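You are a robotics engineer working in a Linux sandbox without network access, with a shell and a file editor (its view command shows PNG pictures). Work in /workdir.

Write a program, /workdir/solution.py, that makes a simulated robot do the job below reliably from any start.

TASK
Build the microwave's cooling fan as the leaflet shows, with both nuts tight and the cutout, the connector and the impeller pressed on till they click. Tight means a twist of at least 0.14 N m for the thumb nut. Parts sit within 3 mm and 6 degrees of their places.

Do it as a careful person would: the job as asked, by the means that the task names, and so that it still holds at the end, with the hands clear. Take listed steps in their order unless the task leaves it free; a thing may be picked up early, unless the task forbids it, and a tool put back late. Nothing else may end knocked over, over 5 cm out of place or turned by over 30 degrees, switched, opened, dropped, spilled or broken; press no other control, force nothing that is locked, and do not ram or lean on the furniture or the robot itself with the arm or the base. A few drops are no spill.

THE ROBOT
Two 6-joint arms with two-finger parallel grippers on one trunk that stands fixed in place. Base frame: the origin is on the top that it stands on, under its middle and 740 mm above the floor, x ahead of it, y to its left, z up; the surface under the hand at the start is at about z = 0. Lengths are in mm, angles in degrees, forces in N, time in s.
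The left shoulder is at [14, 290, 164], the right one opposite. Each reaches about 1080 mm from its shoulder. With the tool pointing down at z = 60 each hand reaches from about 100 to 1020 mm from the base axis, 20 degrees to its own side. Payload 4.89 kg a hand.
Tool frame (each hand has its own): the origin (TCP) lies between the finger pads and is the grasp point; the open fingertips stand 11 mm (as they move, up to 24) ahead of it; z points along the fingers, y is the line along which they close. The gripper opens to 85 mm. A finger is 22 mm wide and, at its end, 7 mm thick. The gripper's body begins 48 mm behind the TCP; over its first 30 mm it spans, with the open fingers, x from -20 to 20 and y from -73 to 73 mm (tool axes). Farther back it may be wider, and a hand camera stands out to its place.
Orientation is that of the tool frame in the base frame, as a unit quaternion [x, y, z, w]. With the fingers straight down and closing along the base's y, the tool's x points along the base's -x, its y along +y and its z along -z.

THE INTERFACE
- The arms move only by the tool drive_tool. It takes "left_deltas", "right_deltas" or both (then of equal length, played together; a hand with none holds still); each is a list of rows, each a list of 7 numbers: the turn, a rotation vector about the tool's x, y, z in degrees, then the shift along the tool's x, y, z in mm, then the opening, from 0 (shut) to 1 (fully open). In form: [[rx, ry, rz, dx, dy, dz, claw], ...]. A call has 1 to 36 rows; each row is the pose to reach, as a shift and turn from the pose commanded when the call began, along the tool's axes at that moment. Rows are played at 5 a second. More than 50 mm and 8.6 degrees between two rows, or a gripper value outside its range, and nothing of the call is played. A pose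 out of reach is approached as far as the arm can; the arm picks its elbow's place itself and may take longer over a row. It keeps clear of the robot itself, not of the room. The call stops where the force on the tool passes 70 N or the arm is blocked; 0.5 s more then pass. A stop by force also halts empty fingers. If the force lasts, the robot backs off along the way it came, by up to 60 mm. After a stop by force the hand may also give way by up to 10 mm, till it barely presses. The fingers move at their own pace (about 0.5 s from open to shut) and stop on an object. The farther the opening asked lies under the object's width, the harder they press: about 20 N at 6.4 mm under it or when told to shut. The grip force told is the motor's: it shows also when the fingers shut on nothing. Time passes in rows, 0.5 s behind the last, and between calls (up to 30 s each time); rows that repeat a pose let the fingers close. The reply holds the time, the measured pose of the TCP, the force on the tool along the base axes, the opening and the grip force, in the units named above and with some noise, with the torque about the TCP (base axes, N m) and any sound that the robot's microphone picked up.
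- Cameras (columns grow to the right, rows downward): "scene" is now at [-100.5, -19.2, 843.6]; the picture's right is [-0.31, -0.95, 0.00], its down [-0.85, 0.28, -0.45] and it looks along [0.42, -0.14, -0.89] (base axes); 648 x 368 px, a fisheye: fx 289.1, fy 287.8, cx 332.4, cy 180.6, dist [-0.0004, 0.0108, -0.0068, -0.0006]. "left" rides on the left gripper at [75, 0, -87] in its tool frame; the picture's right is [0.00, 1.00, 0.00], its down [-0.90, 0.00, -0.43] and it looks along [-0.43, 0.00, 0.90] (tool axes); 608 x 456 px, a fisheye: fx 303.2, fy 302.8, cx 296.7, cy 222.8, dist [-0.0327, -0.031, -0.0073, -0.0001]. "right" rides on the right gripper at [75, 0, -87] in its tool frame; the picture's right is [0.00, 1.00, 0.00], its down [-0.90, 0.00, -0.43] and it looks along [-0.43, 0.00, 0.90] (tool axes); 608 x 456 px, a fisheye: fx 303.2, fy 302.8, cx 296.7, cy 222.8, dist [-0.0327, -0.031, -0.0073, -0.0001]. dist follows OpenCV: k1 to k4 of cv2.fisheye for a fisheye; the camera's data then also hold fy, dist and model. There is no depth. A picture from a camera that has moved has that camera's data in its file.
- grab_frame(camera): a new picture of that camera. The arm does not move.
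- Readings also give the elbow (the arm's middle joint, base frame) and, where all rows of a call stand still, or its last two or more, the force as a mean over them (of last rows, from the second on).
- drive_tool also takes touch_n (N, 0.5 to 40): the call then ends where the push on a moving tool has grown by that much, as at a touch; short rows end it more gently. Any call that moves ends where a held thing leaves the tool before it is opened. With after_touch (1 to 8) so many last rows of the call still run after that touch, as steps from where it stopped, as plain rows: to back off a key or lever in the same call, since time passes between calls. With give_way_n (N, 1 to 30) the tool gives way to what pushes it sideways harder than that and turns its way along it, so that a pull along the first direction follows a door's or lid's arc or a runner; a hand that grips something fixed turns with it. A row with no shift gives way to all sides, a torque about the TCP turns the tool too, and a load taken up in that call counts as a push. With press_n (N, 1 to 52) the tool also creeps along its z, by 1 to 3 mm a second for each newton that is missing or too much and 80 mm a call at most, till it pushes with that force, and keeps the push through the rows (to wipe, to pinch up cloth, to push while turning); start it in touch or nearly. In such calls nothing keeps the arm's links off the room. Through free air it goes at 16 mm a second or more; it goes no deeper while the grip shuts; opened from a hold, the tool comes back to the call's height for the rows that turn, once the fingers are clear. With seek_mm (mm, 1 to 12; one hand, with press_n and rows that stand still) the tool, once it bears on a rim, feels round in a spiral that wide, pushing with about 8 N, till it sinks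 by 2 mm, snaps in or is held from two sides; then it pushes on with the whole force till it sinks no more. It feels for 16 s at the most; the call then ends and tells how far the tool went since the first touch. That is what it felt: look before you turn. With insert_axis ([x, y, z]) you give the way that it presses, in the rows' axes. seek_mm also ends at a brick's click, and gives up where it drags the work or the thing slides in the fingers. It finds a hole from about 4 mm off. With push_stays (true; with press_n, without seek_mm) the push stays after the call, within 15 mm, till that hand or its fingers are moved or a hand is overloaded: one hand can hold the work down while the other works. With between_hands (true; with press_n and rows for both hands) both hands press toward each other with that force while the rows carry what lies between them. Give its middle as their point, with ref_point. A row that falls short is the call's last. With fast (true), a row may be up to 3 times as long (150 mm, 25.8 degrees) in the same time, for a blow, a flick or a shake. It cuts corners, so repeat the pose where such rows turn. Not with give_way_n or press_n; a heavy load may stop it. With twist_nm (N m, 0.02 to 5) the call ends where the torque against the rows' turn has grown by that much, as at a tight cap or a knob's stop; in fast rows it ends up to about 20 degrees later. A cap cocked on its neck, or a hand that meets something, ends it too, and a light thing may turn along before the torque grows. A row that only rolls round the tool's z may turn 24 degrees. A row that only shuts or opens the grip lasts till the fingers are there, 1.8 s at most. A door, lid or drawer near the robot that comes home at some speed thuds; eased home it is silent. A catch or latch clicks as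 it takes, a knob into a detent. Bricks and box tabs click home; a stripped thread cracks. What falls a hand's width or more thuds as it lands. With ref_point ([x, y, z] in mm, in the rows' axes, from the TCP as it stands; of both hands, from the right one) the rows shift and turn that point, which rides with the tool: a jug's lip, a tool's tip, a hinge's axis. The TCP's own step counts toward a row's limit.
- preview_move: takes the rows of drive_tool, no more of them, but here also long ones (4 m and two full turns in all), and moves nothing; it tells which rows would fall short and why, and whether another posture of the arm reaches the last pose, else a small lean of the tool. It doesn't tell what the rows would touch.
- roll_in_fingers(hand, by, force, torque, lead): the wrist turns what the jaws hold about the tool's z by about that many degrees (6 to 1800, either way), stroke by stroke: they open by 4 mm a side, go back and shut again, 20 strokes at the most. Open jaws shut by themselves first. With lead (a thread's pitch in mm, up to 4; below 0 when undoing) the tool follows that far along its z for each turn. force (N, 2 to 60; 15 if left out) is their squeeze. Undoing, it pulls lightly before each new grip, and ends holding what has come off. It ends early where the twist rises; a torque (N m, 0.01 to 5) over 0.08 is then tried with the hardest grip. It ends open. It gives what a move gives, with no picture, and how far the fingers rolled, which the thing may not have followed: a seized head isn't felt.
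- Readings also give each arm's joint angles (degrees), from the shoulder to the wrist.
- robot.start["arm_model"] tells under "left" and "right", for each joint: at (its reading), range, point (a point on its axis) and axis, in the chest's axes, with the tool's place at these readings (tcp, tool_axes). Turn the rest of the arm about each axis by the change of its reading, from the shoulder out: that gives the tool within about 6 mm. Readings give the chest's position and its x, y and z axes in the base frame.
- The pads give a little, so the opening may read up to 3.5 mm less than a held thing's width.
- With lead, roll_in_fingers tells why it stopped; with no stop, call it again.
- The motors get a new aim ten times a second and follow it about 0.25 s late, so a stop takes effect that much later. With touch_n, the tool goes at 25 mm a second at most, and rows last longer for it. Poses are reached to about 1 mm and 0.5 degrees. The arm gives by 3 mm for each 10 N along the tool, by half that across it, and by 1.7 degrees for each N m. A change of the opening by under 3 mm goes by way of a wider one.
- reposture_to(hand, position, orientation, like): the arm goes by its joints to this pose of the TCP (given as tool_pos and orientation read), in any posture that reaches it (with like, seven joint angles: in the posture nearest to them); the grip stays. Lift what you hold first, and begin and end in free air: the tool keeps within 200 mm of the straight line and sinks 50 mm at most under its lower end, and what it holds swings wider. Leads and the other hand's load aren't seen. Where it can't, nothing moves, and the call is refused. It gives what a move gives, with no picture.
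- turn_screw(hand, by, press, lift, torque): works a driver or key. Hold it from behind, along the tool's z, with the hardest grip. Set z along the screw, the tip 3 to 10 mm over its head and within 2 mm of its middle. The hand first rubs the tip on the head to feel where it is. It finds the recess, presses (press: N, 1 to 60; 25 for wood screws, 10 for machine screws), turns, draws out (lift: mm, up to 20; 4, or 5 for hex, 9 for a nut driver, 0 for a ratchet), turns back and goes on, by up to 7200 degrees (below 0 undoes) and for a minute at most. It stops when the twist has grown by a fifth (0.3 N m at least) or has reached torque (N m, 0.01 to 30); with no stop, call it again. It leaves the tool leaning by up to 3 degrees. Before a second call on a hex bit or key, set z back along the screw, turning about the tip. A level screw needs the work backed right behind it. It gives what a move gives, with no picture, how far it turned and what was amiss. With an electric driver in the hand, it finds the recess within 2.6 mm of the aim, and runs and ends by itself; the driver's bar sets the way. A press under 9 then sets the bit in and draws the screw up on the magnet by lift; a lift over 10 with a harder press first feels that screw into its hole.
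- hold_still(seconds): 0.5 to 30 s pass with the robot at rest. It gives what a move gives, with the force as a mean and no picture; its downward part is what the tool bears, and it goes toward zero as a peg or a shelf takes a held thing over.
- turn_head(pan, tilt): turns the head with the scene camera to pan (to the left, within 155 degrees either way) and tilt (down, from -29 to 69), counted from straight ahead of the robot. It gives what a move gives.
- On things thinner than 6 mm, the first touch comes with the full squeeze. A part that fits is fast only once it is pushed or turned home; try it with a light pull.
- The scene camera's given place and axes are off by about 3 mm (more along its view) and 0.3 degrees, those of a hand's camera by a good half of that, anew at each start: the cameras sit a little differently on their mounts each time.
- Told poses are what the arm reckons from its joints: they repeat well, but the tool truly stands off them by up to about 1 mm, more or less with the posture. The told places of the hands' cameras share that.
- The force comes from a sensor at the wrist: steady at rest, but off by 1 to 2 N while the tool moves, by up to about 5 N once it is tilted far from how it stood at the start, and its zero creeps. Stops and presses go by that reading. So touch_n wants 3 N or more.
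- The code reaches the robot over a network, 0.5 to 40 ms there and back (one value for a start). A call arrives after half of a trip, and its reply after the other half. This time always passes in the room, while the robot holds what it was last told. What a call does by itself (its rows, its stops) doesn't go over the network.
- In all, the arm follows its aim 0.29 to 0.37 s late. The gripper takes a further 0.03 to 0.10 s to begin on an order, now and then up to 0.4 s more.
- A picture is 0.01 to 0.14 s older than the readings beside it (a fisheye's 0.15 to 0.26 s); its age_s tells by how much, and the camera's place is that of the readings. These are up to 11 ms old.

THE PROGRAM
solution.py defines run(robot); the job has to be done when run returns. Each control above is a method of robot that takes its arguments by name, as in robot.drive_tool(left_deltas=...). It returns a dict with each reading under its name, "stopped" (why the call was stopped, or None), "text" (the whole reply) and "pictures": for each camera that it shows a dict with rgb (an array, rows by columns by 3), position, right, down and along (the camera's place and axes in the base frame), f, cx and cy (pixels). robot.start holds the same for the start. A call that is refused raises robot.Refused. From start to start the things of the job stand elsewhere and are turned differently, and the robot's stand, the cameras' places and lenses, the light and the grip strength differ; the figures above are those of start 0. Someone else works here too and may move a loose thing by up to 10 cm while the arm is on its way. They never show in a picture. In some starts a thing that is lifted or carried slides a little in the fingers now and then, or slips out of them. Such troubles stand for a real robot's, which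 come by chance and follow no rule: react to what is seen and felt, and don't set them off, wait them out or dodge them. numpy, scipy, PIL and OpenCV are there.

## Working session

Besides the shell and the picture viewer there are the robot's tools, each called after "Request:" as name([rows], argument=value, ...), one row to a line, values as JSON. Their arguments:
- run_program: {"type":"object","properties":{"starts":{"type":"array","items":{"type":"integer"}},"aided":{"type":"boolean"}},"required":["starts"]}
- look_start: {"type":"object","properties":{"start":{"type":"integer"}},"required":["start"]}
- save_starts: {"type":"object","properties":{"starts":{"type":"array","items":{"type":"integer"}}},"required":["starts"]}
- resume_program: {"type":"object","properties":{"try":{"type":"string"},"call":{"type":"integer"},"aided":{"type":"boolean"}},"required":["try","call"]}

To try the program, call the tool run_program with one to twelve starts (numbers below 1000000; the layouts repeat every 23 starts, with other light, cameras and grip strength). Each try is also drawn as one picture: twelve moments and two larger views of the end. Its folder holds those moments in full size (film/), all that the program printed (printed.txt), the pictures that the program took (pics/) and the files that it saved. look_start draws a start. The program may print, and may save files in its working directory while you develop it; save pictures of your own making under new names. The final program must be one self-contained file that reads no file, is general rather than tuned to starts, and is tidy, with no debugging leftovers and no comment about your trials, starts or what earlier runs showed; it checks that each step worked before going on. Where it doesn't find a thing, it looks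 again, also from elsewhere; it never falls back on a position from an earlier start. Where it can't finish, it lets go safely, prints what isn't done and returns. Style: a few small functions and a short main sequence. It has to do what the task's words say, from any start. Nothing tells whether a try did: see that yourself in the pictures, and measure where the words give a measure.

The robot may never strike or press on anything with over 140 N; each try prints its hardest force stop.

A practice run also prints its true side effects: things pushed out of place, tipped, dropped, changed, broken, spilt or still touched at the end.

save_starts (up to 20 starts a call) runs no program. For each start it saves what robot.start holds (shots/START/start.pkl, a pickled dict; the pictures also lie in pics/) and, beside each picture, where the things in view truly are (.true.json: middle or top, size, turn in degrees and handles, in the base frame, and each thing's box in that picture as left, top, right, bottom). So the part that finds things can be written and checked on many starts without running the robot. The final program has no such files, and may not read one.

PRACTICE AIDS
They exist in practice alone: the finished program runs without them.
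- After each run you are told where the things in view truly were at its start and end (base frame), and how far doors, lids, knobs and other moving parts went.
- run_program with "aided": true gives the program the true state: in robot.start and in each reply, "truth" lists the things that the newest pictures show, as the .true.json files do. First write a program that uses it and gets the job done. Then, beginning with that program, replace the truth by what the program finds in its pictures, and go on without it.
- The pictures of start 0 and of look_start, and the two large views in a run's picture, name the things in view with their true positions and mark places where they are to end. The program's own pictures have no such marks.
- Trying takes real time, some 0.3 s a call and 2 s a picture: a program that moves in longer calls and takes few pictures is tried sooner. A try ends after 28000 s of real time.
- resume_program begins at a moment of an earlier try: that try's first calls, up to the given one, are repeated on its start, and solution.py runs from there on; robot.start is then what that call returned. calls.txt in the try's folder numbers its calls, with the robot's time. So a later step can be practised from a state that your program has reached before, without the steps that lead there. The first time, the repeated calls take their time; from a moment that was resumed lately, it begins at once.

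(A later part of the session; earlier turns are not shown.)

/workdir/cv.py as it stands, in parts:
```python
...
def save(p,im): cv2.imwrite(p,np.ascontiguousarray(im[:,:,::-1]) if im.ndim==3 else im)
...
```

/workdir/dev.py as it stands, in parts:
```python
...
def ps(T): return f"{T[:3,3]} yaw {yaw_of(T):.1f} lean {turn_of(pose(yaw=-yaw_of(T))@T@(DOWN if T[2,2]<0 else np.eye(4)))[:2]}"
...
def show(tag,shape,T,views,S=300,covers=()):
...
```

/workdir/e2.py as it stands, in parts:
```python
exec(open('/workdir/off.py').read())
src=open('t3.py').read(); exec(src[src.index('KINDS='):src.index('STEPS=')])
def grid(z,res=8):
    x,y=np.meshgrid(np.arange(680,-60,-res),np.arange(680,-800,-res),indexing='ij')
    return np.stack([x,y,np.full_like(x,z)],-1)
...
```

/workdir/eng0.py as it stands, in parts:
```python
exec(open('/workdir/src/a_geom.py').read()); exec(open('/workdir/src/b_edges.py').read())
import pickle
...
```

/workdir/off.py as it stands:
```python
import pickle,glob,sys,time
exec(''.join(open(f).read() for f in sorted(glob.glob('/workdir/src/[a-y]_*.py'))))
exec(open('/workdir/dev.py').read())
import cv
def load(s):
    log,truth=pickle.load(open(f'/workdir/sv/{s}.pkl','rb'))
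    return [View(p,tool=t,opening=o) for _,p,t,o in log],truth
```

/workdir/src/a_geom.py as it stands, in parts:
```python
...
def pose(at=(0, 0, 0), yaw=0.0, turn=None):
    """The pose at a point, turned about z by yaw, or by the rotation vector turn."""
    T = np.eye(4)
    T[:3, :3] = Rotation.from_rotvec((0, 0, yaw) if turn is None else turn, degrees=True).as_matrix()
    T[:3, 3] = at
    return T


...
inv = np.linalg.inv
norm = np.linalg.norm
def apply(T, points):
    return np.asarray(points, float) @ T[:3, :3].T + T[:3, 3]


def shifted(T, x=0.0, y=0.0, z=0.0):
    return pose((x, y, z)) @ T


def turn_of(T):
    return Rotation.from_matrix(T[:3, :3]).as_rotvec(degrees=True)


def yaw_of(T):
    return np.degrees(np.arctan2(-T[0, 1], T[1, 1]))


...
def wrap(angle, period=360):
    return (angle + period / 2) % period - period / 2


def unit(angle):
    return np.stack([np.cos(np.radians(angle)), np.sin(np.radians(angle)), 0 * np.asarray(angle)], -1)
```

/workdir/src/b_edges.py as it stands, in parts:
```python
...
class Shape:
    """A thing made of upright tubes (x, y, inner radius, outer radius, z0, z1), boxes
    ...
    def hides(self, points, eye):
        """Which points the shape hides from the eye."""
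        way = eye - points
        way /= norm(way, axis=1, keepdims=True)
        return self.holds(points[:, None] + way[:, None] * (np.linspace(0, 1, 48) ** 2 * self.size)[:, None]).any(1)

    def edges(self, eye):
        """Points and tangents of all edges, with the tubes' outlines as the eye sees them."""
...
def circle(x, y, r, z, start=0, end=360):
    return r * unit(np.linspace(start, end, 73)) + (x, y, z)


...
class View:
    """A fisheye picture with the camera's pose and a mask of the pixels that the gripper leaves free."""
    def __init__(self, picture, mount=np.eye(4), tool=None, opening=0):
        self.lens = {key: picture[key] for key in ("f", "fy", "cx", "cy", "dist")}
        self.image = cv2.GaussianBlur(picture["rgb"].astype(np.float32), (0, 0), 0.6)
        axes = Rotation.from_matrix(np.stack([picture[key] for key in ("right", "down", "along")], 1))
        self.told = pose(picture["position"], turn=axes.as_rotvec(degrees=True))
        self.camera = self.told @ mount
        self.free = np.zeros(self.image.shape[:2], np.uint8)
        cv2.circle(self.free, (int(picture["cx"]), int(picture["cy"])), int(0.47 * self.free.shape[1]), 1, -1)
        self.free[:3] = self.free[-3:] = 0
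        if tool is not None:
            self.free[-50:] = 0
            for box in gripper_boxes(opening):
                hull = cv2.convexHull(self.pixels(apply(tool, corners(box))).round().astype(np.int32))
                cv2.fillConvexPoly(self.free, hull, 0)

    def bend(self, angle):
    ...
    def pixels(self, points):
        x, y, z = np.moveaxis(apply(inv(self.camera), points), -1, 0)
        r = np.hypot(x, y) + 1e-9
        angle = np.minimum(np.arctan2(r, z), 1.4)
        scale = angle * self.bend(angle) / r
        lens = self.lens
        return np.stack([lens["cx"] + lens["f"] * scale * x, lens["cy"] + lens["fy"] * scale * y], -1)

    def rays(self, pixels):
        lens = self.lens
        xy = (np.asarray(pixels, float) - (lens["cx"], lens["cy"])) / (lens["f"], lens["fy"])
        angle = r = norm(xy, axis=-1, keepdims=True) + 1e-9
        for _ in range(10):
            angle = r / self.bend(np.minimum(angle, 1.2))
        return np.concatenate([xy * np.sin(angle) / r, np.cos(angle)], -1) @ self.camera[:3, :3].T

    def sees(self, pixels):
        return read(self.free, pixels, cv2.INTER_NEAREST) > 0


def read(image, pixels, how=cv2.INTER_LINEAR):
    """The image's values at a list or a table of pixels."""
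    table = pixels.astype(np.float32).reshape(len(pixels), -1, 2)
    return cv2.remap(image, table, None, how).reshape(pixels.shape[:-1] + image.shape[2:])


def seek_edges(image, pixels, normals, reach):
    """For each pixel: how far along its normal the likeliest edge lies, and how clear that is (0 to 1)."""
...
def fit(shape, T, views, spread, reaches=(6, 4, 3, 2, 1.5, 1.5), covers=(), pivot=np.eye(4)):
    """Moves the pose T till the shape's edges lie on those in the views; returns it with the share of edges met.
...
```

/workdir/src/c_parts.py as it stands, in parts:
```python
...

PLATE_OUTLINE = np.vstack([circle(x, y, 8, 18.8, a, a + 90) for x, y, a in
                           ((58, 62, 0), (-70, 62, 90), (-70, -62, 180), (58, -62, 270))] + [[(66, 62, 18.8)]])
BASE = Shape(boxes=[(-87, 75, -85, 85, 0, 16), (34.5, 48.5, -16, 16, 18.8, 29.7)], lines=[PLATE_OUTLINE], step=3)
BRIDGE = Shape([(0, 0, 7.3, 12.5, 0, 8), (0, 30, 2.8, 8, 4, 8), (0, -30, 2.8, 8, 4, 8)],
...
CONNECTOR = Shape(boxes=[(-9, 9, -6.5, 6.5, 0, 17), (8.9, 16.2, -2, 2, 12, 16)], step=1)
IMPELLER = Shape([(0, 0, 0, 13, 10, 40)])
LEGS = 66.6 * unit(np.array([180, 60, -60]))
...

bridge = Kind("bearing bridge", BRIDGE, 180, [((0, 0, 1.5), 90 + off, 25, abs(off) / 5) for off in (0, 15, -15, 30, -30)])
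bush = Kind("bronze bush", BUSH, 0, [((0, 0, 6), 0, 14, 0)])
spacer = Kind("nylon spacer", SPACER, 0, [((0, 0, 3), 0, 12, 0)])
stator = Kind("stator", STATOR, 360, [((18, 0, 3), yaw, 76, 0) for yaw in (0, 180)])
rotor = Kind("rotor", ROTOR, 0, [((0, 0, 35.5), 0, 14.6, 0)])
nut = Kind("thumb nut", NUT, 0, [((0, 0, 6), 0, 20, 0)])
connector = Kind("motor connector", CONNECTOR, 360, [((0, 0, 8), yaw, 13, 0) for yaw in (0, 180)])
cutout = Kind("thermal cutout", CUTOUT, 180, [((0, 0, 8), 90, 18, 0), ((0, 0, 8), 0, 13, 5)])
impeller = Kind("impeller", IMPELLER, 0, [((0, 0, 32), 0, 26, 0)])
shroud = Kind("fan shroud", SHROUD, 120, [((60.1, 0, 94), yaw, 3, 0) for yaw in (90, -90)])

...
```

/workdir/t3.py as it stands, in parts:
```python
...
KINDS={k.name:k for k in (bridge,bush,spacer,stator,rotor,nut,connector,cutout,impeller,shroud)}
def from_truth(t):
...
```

View /workdir/v/a.png

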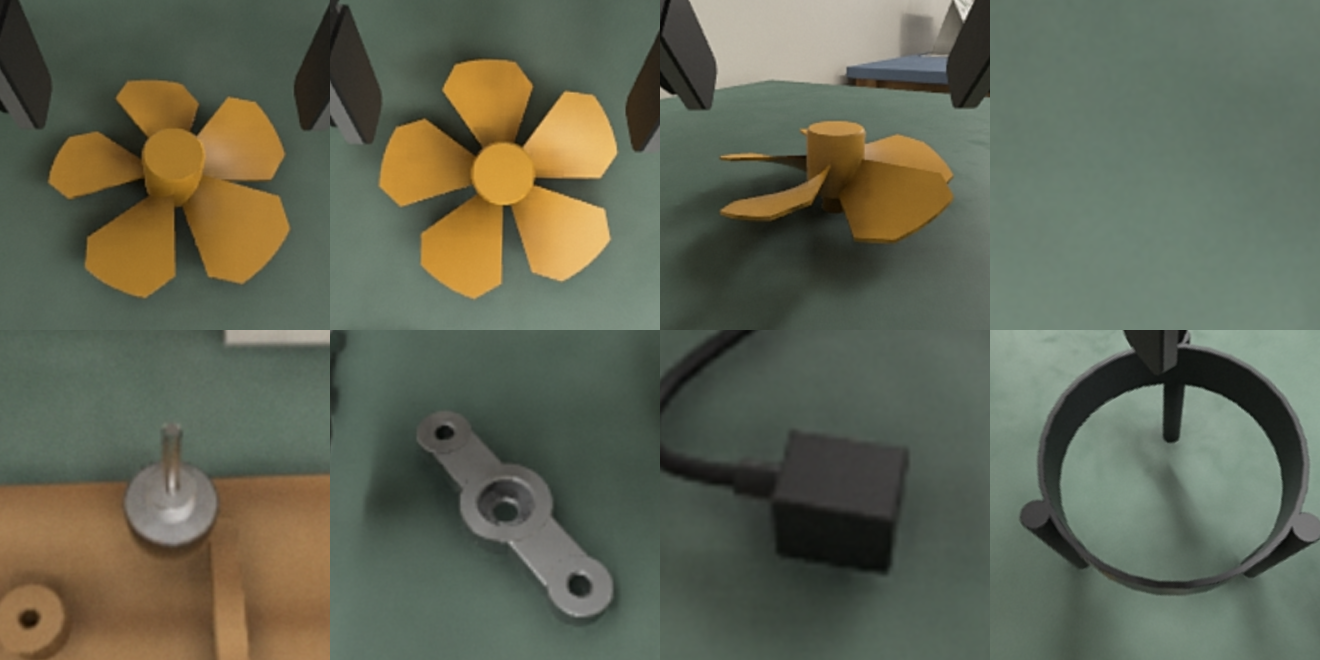

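```bash
cd /workdir; cat > pf.py <<'EOF'
exec(open('/workdir/off.py').read())
def pfit(make,p0,sig,views,reaches=(6,4,3,2,2,1.5,1.5),free_cam=False):
    """make(p)->(Shape,T): fits parameters p"""
    keys=list(p0); p=np.array([p0[k] for k in keys],float); s=np.array([sig.get(k,3) for k in keys],float); pa=p.copy()
    for reach in reaches:
        sh,T=make(dict(zip(keys,p))); J=[];O=[];W=[]
        alts=[make(dict(zip(keys,p+1e-3*np.eye(len(p))[i]))) for i in range(len(p))]
        for v in views:
            eye=apply(inv(T),v.camera[:3,3]); P,t=sh.edges(eye); ok=~sh.hides(P,eye); u=v.pixels(apply(T,P)); ok&=v.sees(u)
            a=v.pixels(apply(T,P+.01*t))-u; n=a[:,::-1]*(1,-1)/(norm(a,axis=1,keepdims=True)+1e-12)
            o,w=seek_edges(v.image,u[ok],n[ok],reach); cols=[]
            for s2,T2 in alts:
                P2,_=s2.edges(apply(inv(T2),v.camera[:3,3]))
                cols.append(((v.pixels(apply(T2,P2))-u)*n).sum(1)[ok]/1e-3 if len(P2)==len(P) else 0*o)
            J.append(np.array(cols).T);O.append(o);W.append(w)
        J,O,W=np.vstack(J),np.concatenate(O),np.concatenate(W); d=np.zeros(len(p))
        for _ in range(5):
            w=W/(1+((O-J@d)/(.3*reach))**2)**2
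            d=np.linalg.solve(J.T@(J*w[:,None])+np.diag(1/s**2),J.T@(w*O)-(p-pa)/s**2)
        p=p+d
    print('q %.2f'%((W*(abs(O)<1)).sum()/len(O)),{k:round(float(x),2) for k,x in zip(keys,p)})
    return dict(zip(keys,p))
EOF
cat > m3.py <<'EOF'
exec(open('/workdir/pf.py').read())
log=pickle.load(open('/workdir/runs/005_start3/log.pkl','rb'))
vs=[View(log[k][4]) for k in (35,36,37)]
def make(p):
    B=[r*unit(a)+(0,0,z) for r,a,z in ((13,-p['a0'],p['z0']),(p['r1'],-p['a1'],p['z1']),(p['r2'],-p['a2'],p['z2']),(p['r2'],p['a3'],p['z3']),(p['r4'],p['a4'],p['z4']),(13,p['a5'],p['z5']))]
    return Shape([(0,0,0,p['R'],p['H']-10,p['H'])],lines=[apply(pose(yaw=y),B) for y in range(0,360,72)],step=2),pose((p['x'],p['y'],0),p['yaw'],)@pose(turn=(p['tx'],p['ty'],0))
best=[]
for sg in (1,-1):
  for yaw in range(0,72,9):
    p0=dict(x=441,y=-449,yaw=yaw,tx=0,ty=0,R=13,H=40,a0=25,a1=25,a2=12,a3=12,a4=25,a5=25,r1=47,r2=55,r4=47,z0=20-5*sg,z1=20-10*sg,z2=20-6*sg,z3=20+6*sg,z4=20+10*sg,z5=20+5*sg)
    sh,T=make(p0); T,q=fit(sh,T,vs,(3,3,3,0,0,5),(10,8,6,4,3)); best.append((q,sg,yaw_of(T),p0,T))
q,sg,yaw,p0,T=max(best,key=lambda b:b[0]); print(q,sg,yaw,T[:3,3]); p0['yaw']=yaw
p=pfit(make,p0,dict(tx=.3,ty=.3,H=.5,a0=10,a5=10,a1=5,a2=5,a3=5,a4=5),vs,(10,8,6,6,4,4,3,2,2,1.5,1.5))
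os.chdir('/workdir/v'); show('imp',*make(p),vs,400)
EOF
python3 m3.py; cp v/fits/001_imp.png v/a.png
```

```text
0.29009297 1 7.650657724924027 [ 436.82 -452.27   -1.  ]
q 0.59 {'x': 436.49, 'y': -452.36, 'yaw': 8.97, 'tx': -0.2, 'ty': 0.0, 'R': 12.74, 'H': 39.86, 'a0': 26.58, 'a1': 26.24, 'a2': 12.77, 'a3': 14.23, 'a4': 28.01, 'a5': 28.96, 'r1': 46.07, 'r2': 56.41, 'r4': 46.78, 'z0': 14.35, 'z1': 13.65, 'z2': 14.92, 'z3': 22.95, 'z4': 25.49, 'z5': 25.4}
```

View /workdir/v/a.png

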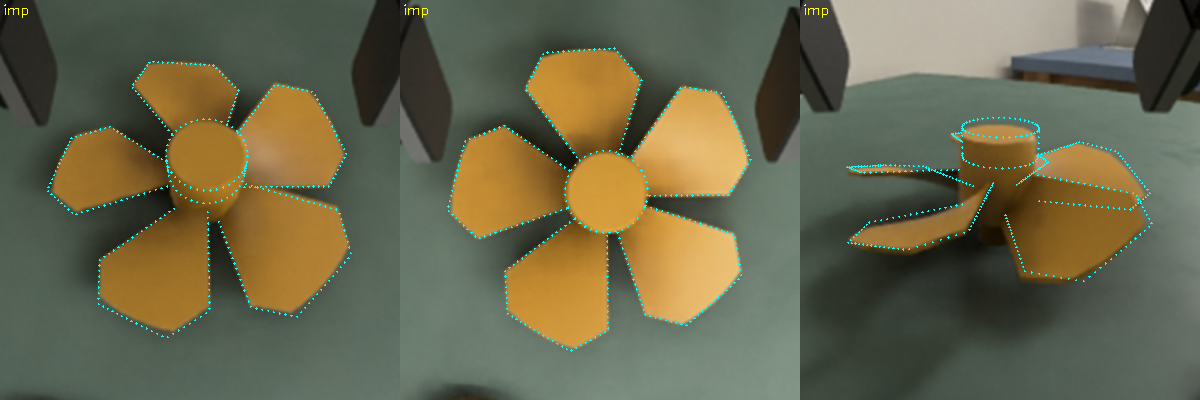

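```bash
cd /workdir; cat > m3.py <<'EOF'
exec(open('/workdir/pf.py').read())
log=pickle.load(open('/workdir/runs/005_start3/log.pkl','rb'))
os.chdir('/workdir/v'); os.system('rm fits/*')
def mkbase(p):
    out=np.vstack([circle(x,y,p['r'],20,a,a+90) for x,y,a in ((p['px1']-p['r'],p['py']-p['r'],0),(p['px0']+p['r'],p['py']-p['r'],90),(p['px0']+p['r'],-p['py']+p['r'],180),(p['px1']-p['r'],-p['py']+p['r'],270))]+[[(p['px1'],p['py']-p['r'],20)]])
    return Shape(boxes=[(p['x0'],p['x1'],-p['by'],p['by'],0,p['h']),(p['k0'],p['k1'],-p['ky'],p['ky'],20,p['kh'])],lines=[out],step=3),pose((p['x'],p['y'],p['z']),p['yaw'])
pb=dict(x=294.8,y=-120.3,z=0,yaw=0,r=8,px0=-78,px1=66,py=70,x0=-87,x1=75,by=85,h=17,k0=34.5,k1=48.5,ky=16,kh=31)
M={}
for arm,ks in (('left',range(8)),('right',range(22,27))):
    vs=[View(log[k][4]) for k in ks]; sh,T=mkbase(pb)
    T,q=fit(sh,T,vs,(3,3,.7,.1,.1,1,2,2,2,.25,.25,.25),(6,4,3,2,2,1.5,1.5)); M[arm]=inv(vs[0].told)@vs[0].camera
    print(arm,ps(T),q,M[arm][:3,3],turn_of(M[arm]))
    pfit(mkbase,{**pb,'x':T[0,3],'y':T[1,3],'z':T[2,3]},dict(x=.01,y=1,z=.01),vs,(2,1.5,1.5))
V=lambda ks:[View(log[k][4],M[log[k][1]]) for k in ks]
vs=V((35,36,37))
def make(p):
    B=[r*unit(a)+(0,0,z) for r,a,z in ((13,-p['a0'],p['z0']),(p['r1'],-p['a1'],p['z1']),(p['r2'],-p['a2'],p['z2']),(p['r2'],p['a3'],p['z3']),(p['r4'],p['a4'],p['z4']),(13,p['a5'],p['z5']))]
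    return Shape([(0,0,0,p['R'],p['h'],p['H']),(0,0,0,p['rn'],0,p['h'])],lines=[apply(pose(yaw=y),B) for y in range(0,360,72)],step=2),pose((p['x'],p['y'],0),p['yaw'],)@pose(turn=(p['tx'],p['ty'],0))
p0={'x': 436.49, 'y': -452.36, 'yaw': 8.97, 'tx': -0.2, 'ty': 0.0, 'R': 12.74, 'H': 39.86, 'a0': 26.58, 'a1': 26.24, 'a2': 12.77, 'a3': 14.23, 'a4': 28.01, 'a5': 28.96, 'r1': 46.07, 'r2': 56.41, 'r4': 46.78, 'z0': 14.35, 'z1': 12, 'z2': 14, 'z3': 22.95, 'z4': 25.49, 'z5': 25.4,'h':10,'rn':5}
p=pfit(make,p0,dict(tx=.1,ty=.1,yaw=.1,H=2,a0=10,a5=10,a1=5,a2=5,a3=5,a4=5),vs,(6,6,4,4,3,2,2,1.5,1.5))
show('imp',*make(p),vs,300)
vs=V((27,28,29))
def mkb(p):
    return Shape([(0,0,p['ri'],p['R'],0,p['H']),(0,30,p['rh'],p['re'],p['z0'],p['z1']),(0,-30,p['rh'],p['re'],p['z0'],p['z1'])],[(-p['w'],p['w'],10.5,25.5,p['z0'],p['z1']),(-p['w'],p['w'],-25.5,-10.5,p['z0'],p['z1'])]),pose((p['x'],p['y'],0),p['yaw'])
for z0,z1 in ((4,8),(0,4),(0,8)):
  for x,y,yaw in ((182,244,37),(113,284,-5)):
    p=pfit(mkb,dict(x=x,y=y,yaw=yaw,ri=7.3,R=12.5,H=8,rh=2.8,re=8,z0=z0,z1=z1,w=7),dict(ri=.5,R=.5,rh=.3,re=.5,w=.5),vs,(4,3,2,2,1.5,1.5))
    if z0 and x==182: show('br',*mkb(p),vs,300)
cv2.imwrite('a.png',np.vstack([cv2.imread(f) for f in sorted(glob.glob('fits/*'))]))
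EOF
python3 m3.py
```

```text
left [ 294.87 -120.35   -0.73] yaw -0.1 lean [-0.02 -0.03] 0.6916965 [ 0.49 -0.95  0.2 ] [-0.11  0.23  0.09]
q 0.71 {'x': 294.87, 'y': -120.34, 'z': -0.73, 'yaw': -0.12, 'r': 8.31, 'px0': -78.0, 'px1': 66.06, 'py': 70.03, 'x0': -86.76, 'x1': 74.55, 'by': 84.52, 'h': 17.52, 'k0': 34.37, 'k1': 48.02, 'ky': 15.79, 'kh': 30.9}
right [ 294.95 -120.94   -0.34] yaw -0.3 lean [-0.02 -0.08] 0.7705148 [ 1.73  1.52 -2.1 ] [-0.3   0.2   0.06]
q 0.80 {'x': 294.95, 'y': -121.03, 'z': -0.34, 'yaw': -0.26, 'r': 8.31, 'px0': -77.98, 'px1': 66.03, 'py': 70.11, 'x0': -86.83, 'x1': 74.94, 'by': 84.55, 'h': 17.36, 'k0': 34.37, 'k1': 48.2, 'ky': 15.7, 'kh': 31.0}
q 0.76 {'x': 438.9, 'y': -450.09, 'yaw': 8.97, 'tx': -0.13, 'ty': -0.01, 'R': 12.88, 'H': 39.88, 'a0': 27.0, 'a1': 26.29, 'a2': 12.75, 'a3': 14.43, 'a4': 28.01, 'a5': 28.91, 'r1': 46.45, 'r2': 56.32, 'r4': 46.6, 'z0': 14.21, 'z1': 14.3, 'z2': 17.86, 'z3': 24.83, 'z4': 28.11, 'z5': 28.03, 'h': 12.15, 'rn': 4.59}
q 0.65 {'x': 182.48, 'y': 243.46, 'yaw': 36.72, 'ri': 7.37, 'R': 12.63, 'H': 6.83, 'rh': 2.79, 're': 8.17, 'z0': 6.79, 'z1': 6.75, 'w': 7.03}
q 0.55 {'x': 113.04, 'y': 284.08, 'yaw': -5.11, 'ri': 7.25, 'R': 12.54, 'H': 6.85, 'rh': 2.76, 're': 7.97, 'z0': 6.74, 'z1': 6.73, 'w': 6.84}
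q 0.62 {'x': 182.55, 'y': 243.5, 'yaw': 36.73, 'ri': 7.4, 'R': 12.63, 'H': 6.66, 'rh': 2.76, 're': 8.18, 'z0': 0.07, 'z1': 6.62, 'w': 7.06}
q 0.56 {'x': 113.02, 'y': 284.12, 'yaw': -5.09, 'ri': 7.27, 'R': 12.54, 'H': 6.78, 'rh': 2.75, 're': 7.96, 'z0': -0.8, 'z1': 6.66, 'w': 6.84}
q 0.62 {'x': 182.54, 'y': 243.49, 'yaw': 36.73, 'ri': 7.39, 'R': 12.63, 'H': 6.71, 'rh': 2.76, 're': 8.17, 'z0': 0.09, 'z1': 6.65, 'w': 7.05}
q 0.56 {'x': 113.03, 'y': 284.09, 'yaw': -5.1, 'ri': 7.26, 'R': 12.54, 'H': 6.83, 'rh': 2.77, 're': 7.95, 'z0': -0.77, 'z1': 6.7, 'w': 6.84}
```

View /workdir/v/a.png

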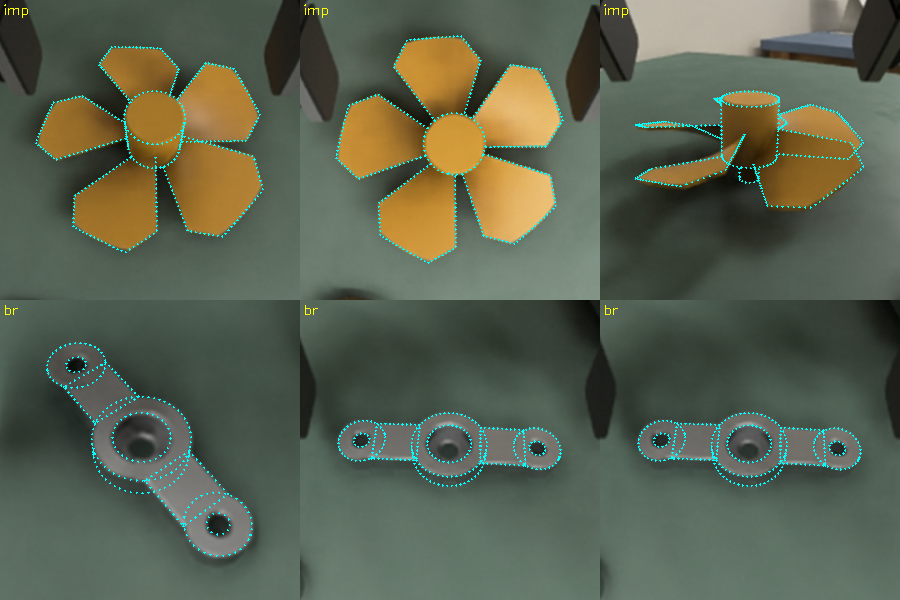

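```bash
cd /workdir; python3 - <<'EOF'
s=open('src/c_parts.py').read()
s=s.replace('''circle(x, y, 8, 18.8, a, a + 90)''','circle(x, y, 8.2, 20, a, a + 90)').replace('((58, 62, 0), (-70, 62, 90), (-70, -62, 180), (58, -62, 270))] + [[(66, 62, 18.8)]])','((57.8, 61.8, 0), (-69.8, 61.8, 90), (-69.8, -61.8, 180), (57.8, -61.8, 270))] + [[(66, 61.8, 20)]])')
s=s.replace('(-87, 75, -85, 85, 0, 16), (34.5, 48.5, -16, 16, 18.8, 29.7)','(-86.8, 74.8, -84.6, 84.6, 0, 17.5), (34.4, 48.1, -15.8, 15.8, 20, 31)')
s=s.replace('IMPELLER = Shape([(0, 0, 0, 13, 10, 40)])','''BLADE = [r * unit(angle) + (0, 0, z) for r, angle, z in
         ((13, -28, 14.2), (46.5, -27.1, 14.3), (56.3, -13.6, 17.8), (56.3, 13.6, 24.8), (46.5, 27.1, 28.1), (13, 28, 28))]
IMPELLER = Shape([(0, 0, 0, 12.9, 12, 40), (0, 0, 0, 4.6, 0, 12)],
                 lines=[apply(pose(yaw=yaw), BLADE) for yaw in range(0, 360, 72)], step=2)''')
open('src/c_parts.py','w').write(s)
s=open('src/b_edges.py').read()
s=s.replace('''                cv2.fillConvexPoly(self.free, hull, 0)
''','''                cv2.fillConvexPoly(self.free, hull, 0)
''')
open('src/b_edges.py','w').write(s)
EOF
cat > src/d_find.py <<'EOF'
# ---------------------------------------------------------------- finding things by their colours

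THING, GREY, BLACK, GOLD, RED, WOOD = range(6)
CELL = 2.5
TABLE = (-20, 660, -790, 660)


def colours(view):
    """For each pixel, how far it is of each colour, judged against the mat. What is not mat is THING."""
    shades = np.log(view.image + 8)
    pixels = np.stack(np.mgrid[:shades.shape[1]:6, :shades.shape[0]:6], -1).reshape(-1, 2)
    sample = read(shades, pixels[view.sees(pixels) & (view.rays(pixels)[:, 2] < -0.6)])
    green = 2 * sample[:, 1] - sample[:, 0] - sample[:, 2]
    red, light, blue = np.moveaxis(shades - np.median(sample[green > np.percentile(green, 90) - 0.1], 0), -1, 0)
    red, blue = red - light, blue - light

    def ramp(value, start, end):
        return np.clip((value - start) / (end - start), 0, 1)

    thing = np.maximum(ramp(red + blue, 0.04, 0.17), ramp(red, 0.08, 0.2))
    plain = thing * ramp(red - blue, 0.35, 0.15)
    black = plain * ramp(light, -0.25, -0.55)
    gold = ramp(blue, -0.2, -0.45) * thing
    ruby = ramp(red + blue, 0.35, 0.65)
    return np.dstack([thing, plain - black, black, gold, ruby, ramp(red, 0.2, 0.3) * (1 - ruby) * ramp(blue, -0.5, -0.35)])


class Map:
    """The colours that several views show at the points of a grid over the table, level by level."""

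    def __init__(self, views, window=TABLE):
        self.views = [(view, colours(view), cv2.erode(view.free, np.ones((13, 13)))) for view in views]
        x, y = np.mgrid[window[0]:window[1]:CELL, window[2]:window[3]:CELL]
        self.grid, self.levels = np.dstack([x, y, 0 * x]), {}

    def level(self, z):
        z = max(6 * round(z / 6), 6)
        if z not in self.levels:
            total, weights = np.zeros((*self.grid.shape[:2], 6), np.float32), np.full(self.grid.shape[:2], 1e-3)
            for view, image, free in self.views:
                way = view.camera[:3, 3] - self.grid - (0, 0, z)
                steep = way[..., 2] / norm(way, axis=2)
                box = ndimage.find_objects((steep > 0.5) * 1)
                for box in box:
                    pixels = view.pixels(self.grid[box] + (0, 0, z))
                    weight = read(free, pixels, cv2.INTER_NEAREST) * (steep[box] - 0.5).clip(0) ** 2 * (500 / way[0, 0, 2]) ** 2
                    total[box] += read(image.astype(np.float32), pixels) * weight[..., None]
                    weights[box] += weight
            self.levels[z] = np.pad(np.moveaxis(total / weights[..., None], 2, 0), ((0, 0), (100, 100), (100, 100))).astype(np.float32)
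        return self.levels[z]

    def score(self, marks, T):
        """How well the marks (weight, colour, points), set in the pose T, match when shifted to each cell."""
        total = np.zeros(self.grid.shape[:2], np.float32)
        rows, columns = total.shape
        for weight, colour, points in marks:
            for x, y, z in apply(T, points):
                i, j = 100 + round(x / CELL), 100 + round(y / CELL)
                total += weight / len(points) * self.level(z)[colour, i:i + rows, j:j + columns]
        return total

    def search(self, marks, poses, count, apart):
        """The best matches of the marks in any of the poses, as (score, pose)."""
        best, which = np.full(self.grid.shape[:2], -9.0), np.zeros(self.grid.shape[:2], int)
        for k, T in enumerate(poses):
            score = self.score(marks, T)
            which[score > best] = k
            best = np.maximum(best, score)
        found = []
        for _ in range(count):
            cell = np.unravel_index(best.argmax(), best.shape)
            found.append((best[cell], shifted(poses[which[cell]], *self.grid[cell])))
            best[norm(self.grid - self.grid[cell], axis=2) < apart] = -9
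        return found


def ring(r, z, count=12, x=0, y=0):
    return r * unit(np.arange(count) * 360 / count) + (x, y, z)


def patch(xs, ys, z):
    return np.array([(x, y, z) for x in xs for y in ys], float)


def turns(period, step, heights=(0,), T=np.eye(4)):
    return [pose((0, 0, z), yaw) @ T for yaw in np.arange(0, period, step) for z in heights]


EOF
cat > e3.py <<'EOF'
exec(open('/workdir/off.py').read())
src=open('t3.py').read(); exec(src[src.index('KINDS='):src.index('STEPS=')])
cat=np.vstack
blade=lambda r,a,z: cat([apply(pose(yaw=a),ring(r,z,5))])
MK={
 'nylon spacer':([(1,GREY,ring(3.5,9,6)),(-1,THING,ring(13,6))],turns(1,1),4,15),
 'bronze bush':([(1,GOLD,ring(4,6,6)),(-1,THING,ring(11,6))],turns(1,1),2,15),
 'thumb nut':([(1,GOLD,ring(8.5,12)),(-1,THING,ring(18,6))],turns(1,1),2,15),
 'thermal cutout':([(1,RED,patch((-7,0,7),(-4,4),12)),(-1,THING,cat([patch((-15,15),(-5,0,5),12),patch((-7,0,7),(-12,12),12)]))],turns(180,15),1,15),
 'motor connector':([(1,BLACK,patch((-7,0,7,12),(-3,3),12)),(-1,THING,cat([patch((-15,),(-5,0,5),12),patch((-7,0,7),(-12,12),12)]))],turns(360,15),1,15),
 'bearing bridge':([(1,GREY,cat([ring(10,6,6),patch((-4,4),(-34,-25,-17,17,25,34),6)])),(-1,THING,cat([patch((-13,13),(-30,-20,20,30),6),patch((-18,18),(0,),6),patch((0,),(-44,44),6)]))],turns(180,6),2,30),
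 'rotor':([(1,GREY,cat([ring(11,30,8),ring(11,18,8)])),(-.5,GREY,cat([ring(24,30),ring(24,18)])),(-.3,GREY,ring(12,6)),(-.3,GREY,ring(14,60))],turns(1,1,(0,12)),1,30),
 'stator':([(.5,RED,patch((32,41,50),(4,19),24)),(.5,GREY,cat([patch((-17,-5,7,19),(-32,-22,22,32),12)])),(.3,THING,patch((30,40,50),(-30,-15,0,15,30),18)),(-.3,THING,cat([patch((-32,66),(-25,0,25),12),patch((-10,15,40),(-48,48),12)]))],turns(360,10,(6,18)),1,60),
 'impeller':([(1,GOLD,cat([ring(8,36,5),ring(28,18,5),blade(45,-12,18),blade(45,12,24)])),(-.5,GOLD,cat([blade(52,36,18),ring(66,18,10)]))],turns(72,8,(0,12)),1,60),
 'fan shroud':([(1,BLACK,cat([ring(60,90,18)]+[LEGS+(0,0,z) for z in (12,36,60,90)])),(-1,BLACK,cat([ring(35,90,9),ring(85,90,9)]))],turns(120,6),1,60),
}
names=sys.argv[1].split(',') if len(sys.argv)>1 else list(MK)
for s in range(23):
    vs,tr=load(s); t0=time.time(); m=Map(vs); o=''
    for n in MK:
        if not any(k in n for k in names): continue
        marks,poses,cnt,apart=MK[n]; T=[from_truth(t).T for t in tr if t['name']==n]
        f=m.search(marks,poses,cnt+3,apart); good=[];bad=[]
        for sc,P in f:
            d=[norm(P[:2,3]-t[:2,3]) for t in T]; k=np.argmin(d); per=KINDS[n].period
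            (good.append((sc,d[k],abs(wrap(yaw_of(P)-yaw_of(T[k]),per)) if per else 0)) if d[k]<14 else bad.append((sc,P[:2,3])))
        o+=f"| {n.split()[-1][:4]} {'MISS ' if len(good)<cnt else ''}{min([g[0] for g in good],default=0):.2f}/{bad[0][0]:.2f}"+(f" d{max(g[1] for g in good):.0f}" if good else '')+(f" y{max(g[2] for g in good):.0f}" if good and KINDS[n].period else '')+(f'@{bad[0][1].astype(int)}' if not good or bad[0][0]>min(g[0] for g in good) else '')
    print(s,o,'%.0fs'%(time.time()-t0),flush=True)
EOF
python3 e3.py
```

```text
0 | spac 0.91/0.73 d2| bush 0.40/0.52 d3@[ 305 -205]| nut 0.39/0.36 d4| cuto 0.62/0.00 d1 y13| conn 0.85/0.57 d2 y10| brid 0.92/0.46 d3 y1| roto 0.64/0.47 d2| stat 0.89/0.70 d2 y9| impe 0.91/0.29 d3| shro 0.67/0.29 d3 y0 2s
1 | spac 0.81/0.67 d4| bush MISS 0.58/0.52 d1| nut 0.78/0.47 d2| cuto 0.31/0.00 d2 y44| conn MISS 0.00/0.77@[ 297 -685]| brid 0.81/0.45 d2 y4| roto 0.74/0.49 d6| stat 0.89/0.72 d4 y3| impe 0.99/0.30 d9| shro 0.65/0.39 d9 y1 2s
2 | spac 0.94/0.71 d3| bush 0.53/0.46 d3| nut 0.62/0.48 d3| cuto 0.63/0.00 d1 y0| conn 0.79/0.62 d2 y14| brid 0.74/0.48 d4 y3| roto 0.67/0.50 d2| stat 1.14/0.75 d4 y4| impe 0.95/0.38 d2| shro MISS 0.00/0.31@[ 122 -387] 2s
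3 | spac 0.85/0.70 d5| bush 0.58/0.50 d4| nut 0.55/0.51 d6| cuto 0.02/0.06 d11 y89@[ 147 -285]| conn 0.70/0.67 d6 y177| brid 0.91/0.48 d1 y1| roto 0.63/0.53 d2| stat 0.92/0.73 d3 y3| impe 0.97/0.35 d4| shro 0.58/0.30 d2 y1 2s
4 | spac 0.68/0.69 d5@[195 355]| bush 0.53/0.61 d6@[  62 -175]| nut MISS 0.79/0.39 d5| cuto 0.25/0.14 d4 y0| conn MISS 0.00/0.82@[ 517 -592]| brid 0.74/0.49 d5 y3| roto 0.74/0.46 d6| stat 0.91/0.76 d4 y0| impe 0.98/0.44 d3| shro 0.90/0.33 d4 y3 2s
5 | spac 0.86/0.67 d5| bush 0.38/0.56 d4@[ 267 -402]| nut 0.80/0.53 d4| cuto 0.09/0.05 d13 y84| conn 0.74/0.86 d3 y4@[ 372 -515]| brid 0.90/0.49 d4 y1| roto 0.66/0.51 d8| stat 1.08/0.69 d3 y1| impe 0.99/0.36 d5| shro 0.86/0.38 d5 y2 2s
6 | spac 0.85/0.70 d2| bush 0.71/0.37 d2| nut MISS 0.47/0.61 d5@[ 135 -210]| cuto 0.71/0.03 d1 y10| conn 0.62/0.64 d13 y168@[ 515 -367]| brid 0.98/0.52 d1 y3| roto 0.67/0.51 d2| stat 0.77/0.75 d3 y4| impe 0.98/0.38 d3| shro 0.75/0.26 d1 y1 2s
7 | spac MISS 0.81/0.74 d2| bush MISS 0.78/0.36 d4| nut MISS 0.00/0.52@[ 407 -395]| cuto 0.59/0.00 d0 y3| conn MISS 0.00/0.65@[ 262 -512]| brid 0.72/0.51 d3 y2| roto 0.59/0.49 d2| stat 1.12/0.71 d7 y5| impe 0.97/0.28 d3| shro 0.69/0.32 d4 y1 2s
8 | spac 0.93/0.77 d2| bush 0.40/0.58 d2@[  87 -317]| nut 0.37/0.50 d4@[427  15]| cuto 0.77/0.11 d0 y12| conn 0.77/0.60 d2 y4| brid 0.88/0.48 d2 y2| roto 0.67/0.51 d2| stat 1.04/0.74 d4 y4| impe 0.97/0.40 d5| shro 0.60/0.29 d1 y1 2s
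9 | spac 0.86/0.70 d2| bush 0.65/0.59 d2| nut 0.75/0.37 d5| cuto 0.37/0.05 d5 y55| conn 0.82/0.65 d2 y12| brid 0.93/0.47 d4 y2| roto 0.72/0.50 d3| stat 1.08/0.71 d8 y3| impe 0.91/0.35 d6| shro 0.73/0.34 d4 y2 2s
10 | spac 0.93/0.76 d3| bush 0.39/0.47 d3@[ 157 -222]| nut 0.55/0.46 d3| cuto 0.70/0.05 d1 y3| conn 0.81/0.70 d2 y18| brid 0.87/0.68 d2 y3| roto MISS 0.00/0.67@[ 285 -702]| stat 0.86/0.75 d2 y4| impe 0.97/0.37 d5| shro 0.63/0.31 d3 y0 2s
11 | spac MISS 0.88/0.72 d1| bush 0.37/0.50 d3@[ 177 -322]| nut 0.62/0.45 d6| cuto 0.12/0.00 d12 y65| conn MISS 0.00/0.72@[ 102 -547]| brid 0.73/0.46 d6 y2| roto 0.70/0.52 d4| stat 0.92/0.76 d4 y1| impe 0.96/0.37 d3| shro 0.52/0.32 d1 y17 2s
12 | spac 0.81/0.74 d5| bush 0.39/0.45 d2@[ 412 -285]| nut 0.63/0.39 d4| cuto 0.35/0.00 d11 y51| conn 0.59/0.51 d4 y19| brid 0.90/0.43 d4 y2| roto 0.61/0.60 d5| stat 0.89/0.70 d5 y10| impe 0.87/0.38 d3| shro MISS 0.00/0.23@[ 67 415] 2s
13 | spac 0.87/0.72 d3| bush 0.53/0.52 d1| nut 0.80/0.57 d2| cuto 0.13/0.02 d10 y33| conn 0.85/0.87 d2 y18@[ 370 -777]| brid 0.97/0.49 d2 y2| roto 0.66/0.47 d4| stat 0.95/0.71 d4 y5| impe 0.98/0.38 d7| shro 0.54/0.31 d9 y1 2s
14 | spac 0.86/0.78 d3| bush 0.49/0.48 d4| nut 0.67/0.49 d2| cuto 0.58/0.02 d2 y8| conn 0.79/0.62 d6 y166| brid 0.92/0.64 d3 y2| roto 0.76/0.65 d5| stat 0.93/0.71 d6 y1| impe 0.96/0.36 d3| shro 0.52/0.35 d5 y3 2s
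15 | spac MISS 0.75/0.89 d3@[ 652 -155]| bush 0.62/0.40 d2| nut MISS 0.33/0.55 d4@[ 415 -560]| cuto 0.54/0.01 d1 y3| conn 0.71/0.70 d12 y180| brid 0.77/0.67 d2 y3| roto 0.59/0.53 d3| stat 0.91/0.62 d6 y3| impe MISS 0.00/0.69@[ 420 -580]| shro 0.33/0.28 d1 y5 2s
16 | spac 0.89/0.69 d4| bush 0.59/0.52 d2| nut 0.74/0.48 d3| cuto 0.37/0.00 d7 y10| conn 0.70/0.57 d5 y166| brid 0.67/0.42 d5 y2| roto 0.70/0.53 d5| stat 0.96/0.73 d1 y2| impe 0.96/0.40 d6| shro 0.50/0.35 d7 y2 2s
17 | spac 0.91/0.73 d3| bush 0.68/0.32 d3| nut 0.40/0.41 d4@[145 325]| cuto 0.16/0.03 d14 y70| conn 0.86/0.74 d1 y1| brid 0.96/0.48 d2 y5| roto 0.73/0.54 d5| stat 0.78/0.73 d1 y3| impe 0.97/0.33 d6| shro 0.54/0.38 d3 y4 2s
18 | spac 0.89/0.75 d2| bush 0.43/0.53 d2@[ 147 -270]| nut 0.68/0.31 d4| cuto 0.33/0.00 d2 y69| conn 0.69/0.67 d2 y22| brid 0.86/0.46 d3 y3| roto 0.59/0.53 d3| stat 0.96/0.72 d7 y3| impe 0.89/0.36 d9| shro 0.43/0.29 d3 y1 2s
19 | spac 0.87/0.77 d2| bush 0.60/0.48 d4| nut 0.49/0.48 d6| cuto 0.36/0.00 d12 y89| conn 0.63/0.63 d14 y170@[ 285 -595]| brid 0.86/0.48 d1 y2| roto 0.70/0.49 d6| stat 0.94/0.71 d6 y2| impe 0.95/0.36 d3| shro 0.50/0.36 d5 y4 2s
20 | spac MISS 0.87/0.73 d1| bush 0.49/0.52 d3@[ 155 -277]| nut MISS 0.78/0.34 d7| cuto 0.05/0.17 d14 y86@[650 145]| conn MISS 0.00/0.73@[ 377 -640]| brid 0.94/0.52 d3 y1| roto 0.69/0.50 d4| stat 0.71/0.71 d7 y1| impe 0.84/0.34 d2| shro 0.71/0.28 d4 y2 2s
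21 | spac 0.93/0.75 d4| bush 0.53/0.40 d2| nut MISS 0.77/0.47 d1| cuto 0.29/0.00 d2 y0| conn 0.76/0.63 d1 y18| brid 0.88/0.48 d3 y2| roto 0.72/0.67 d2| stat 0.78/0.68 d4 y3| impe 0.98/0.34 d1| shro 0.79/0.28 d1 y3 2s
22 | spac 0.83/0.67 d3| bush 0.39/0.49 d2@[ 397 -312]| nut 0.81/0.58 d2| cuto 0.50/0.01 d1 y81| conn 0.71/0.63 d4 y15| brid 0.94/0.47 d2 y3| roto 0.76/0.56 d2| stat 1.03/0.71 d6 y4| impe 0.92/0.35 d6| shro 0.48/0.31 d5 y6 2s
```

```bash
cd /workdir; cat > e4.py <<'EOF'
exec(open('/workdir/off.py').read())
rows=[]
for n in ('thermal cutout','thumb nut','bronze bush','motor connector','nylon spacer'):
    ims=[]
    for s in (1,3,4,5,7,11,13,15,17,20,21):
        vs,tr=load(s); m=Map(vs)
        ts=[t for t in tr if t['name']==n]; ch={'t':RED,'b':GOLD,'m':BLACK,'n':GREY}[n[0]] if n!='thumb nut' else GOLD
        val=lambda t: m.level(12)[ch][100+round((t['centre'][0]+20)/2.5),100+round((t['centre'][1]+790)/2.5)]
        t=min(ts,key=val); c=np.array(t['centre'])
        good=sorted([v for v in vs if v.sees(v.pixels(c[None]))[0]],key=lambda v:norm(v.camera[:3,3]-c))[:2]
        col=[]
        for v in good:
            u=v.pixels(c); im=cv2.getRectSubPix(v.image.astype(np.uint8),(44,44),tuple(map(float,u))); col.append(cv2.resize(im,(110,110),interpolation=cv2.INTER_CUBIC))
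        col+= [col[0]*0]*(2-len(col)) if col else [np.zeros((110,110,3),np.uint8)]*2
        cv2.putText(col[0],str(s),(2,12),0,.45,(255,255,255)); ims.append(np.vstack(col))
    rows.append(np.hstack(ims))
cv.save('v/a.png',np.vstack(rows))
EOF
python3 e4.py
```

```text
(no output)
```

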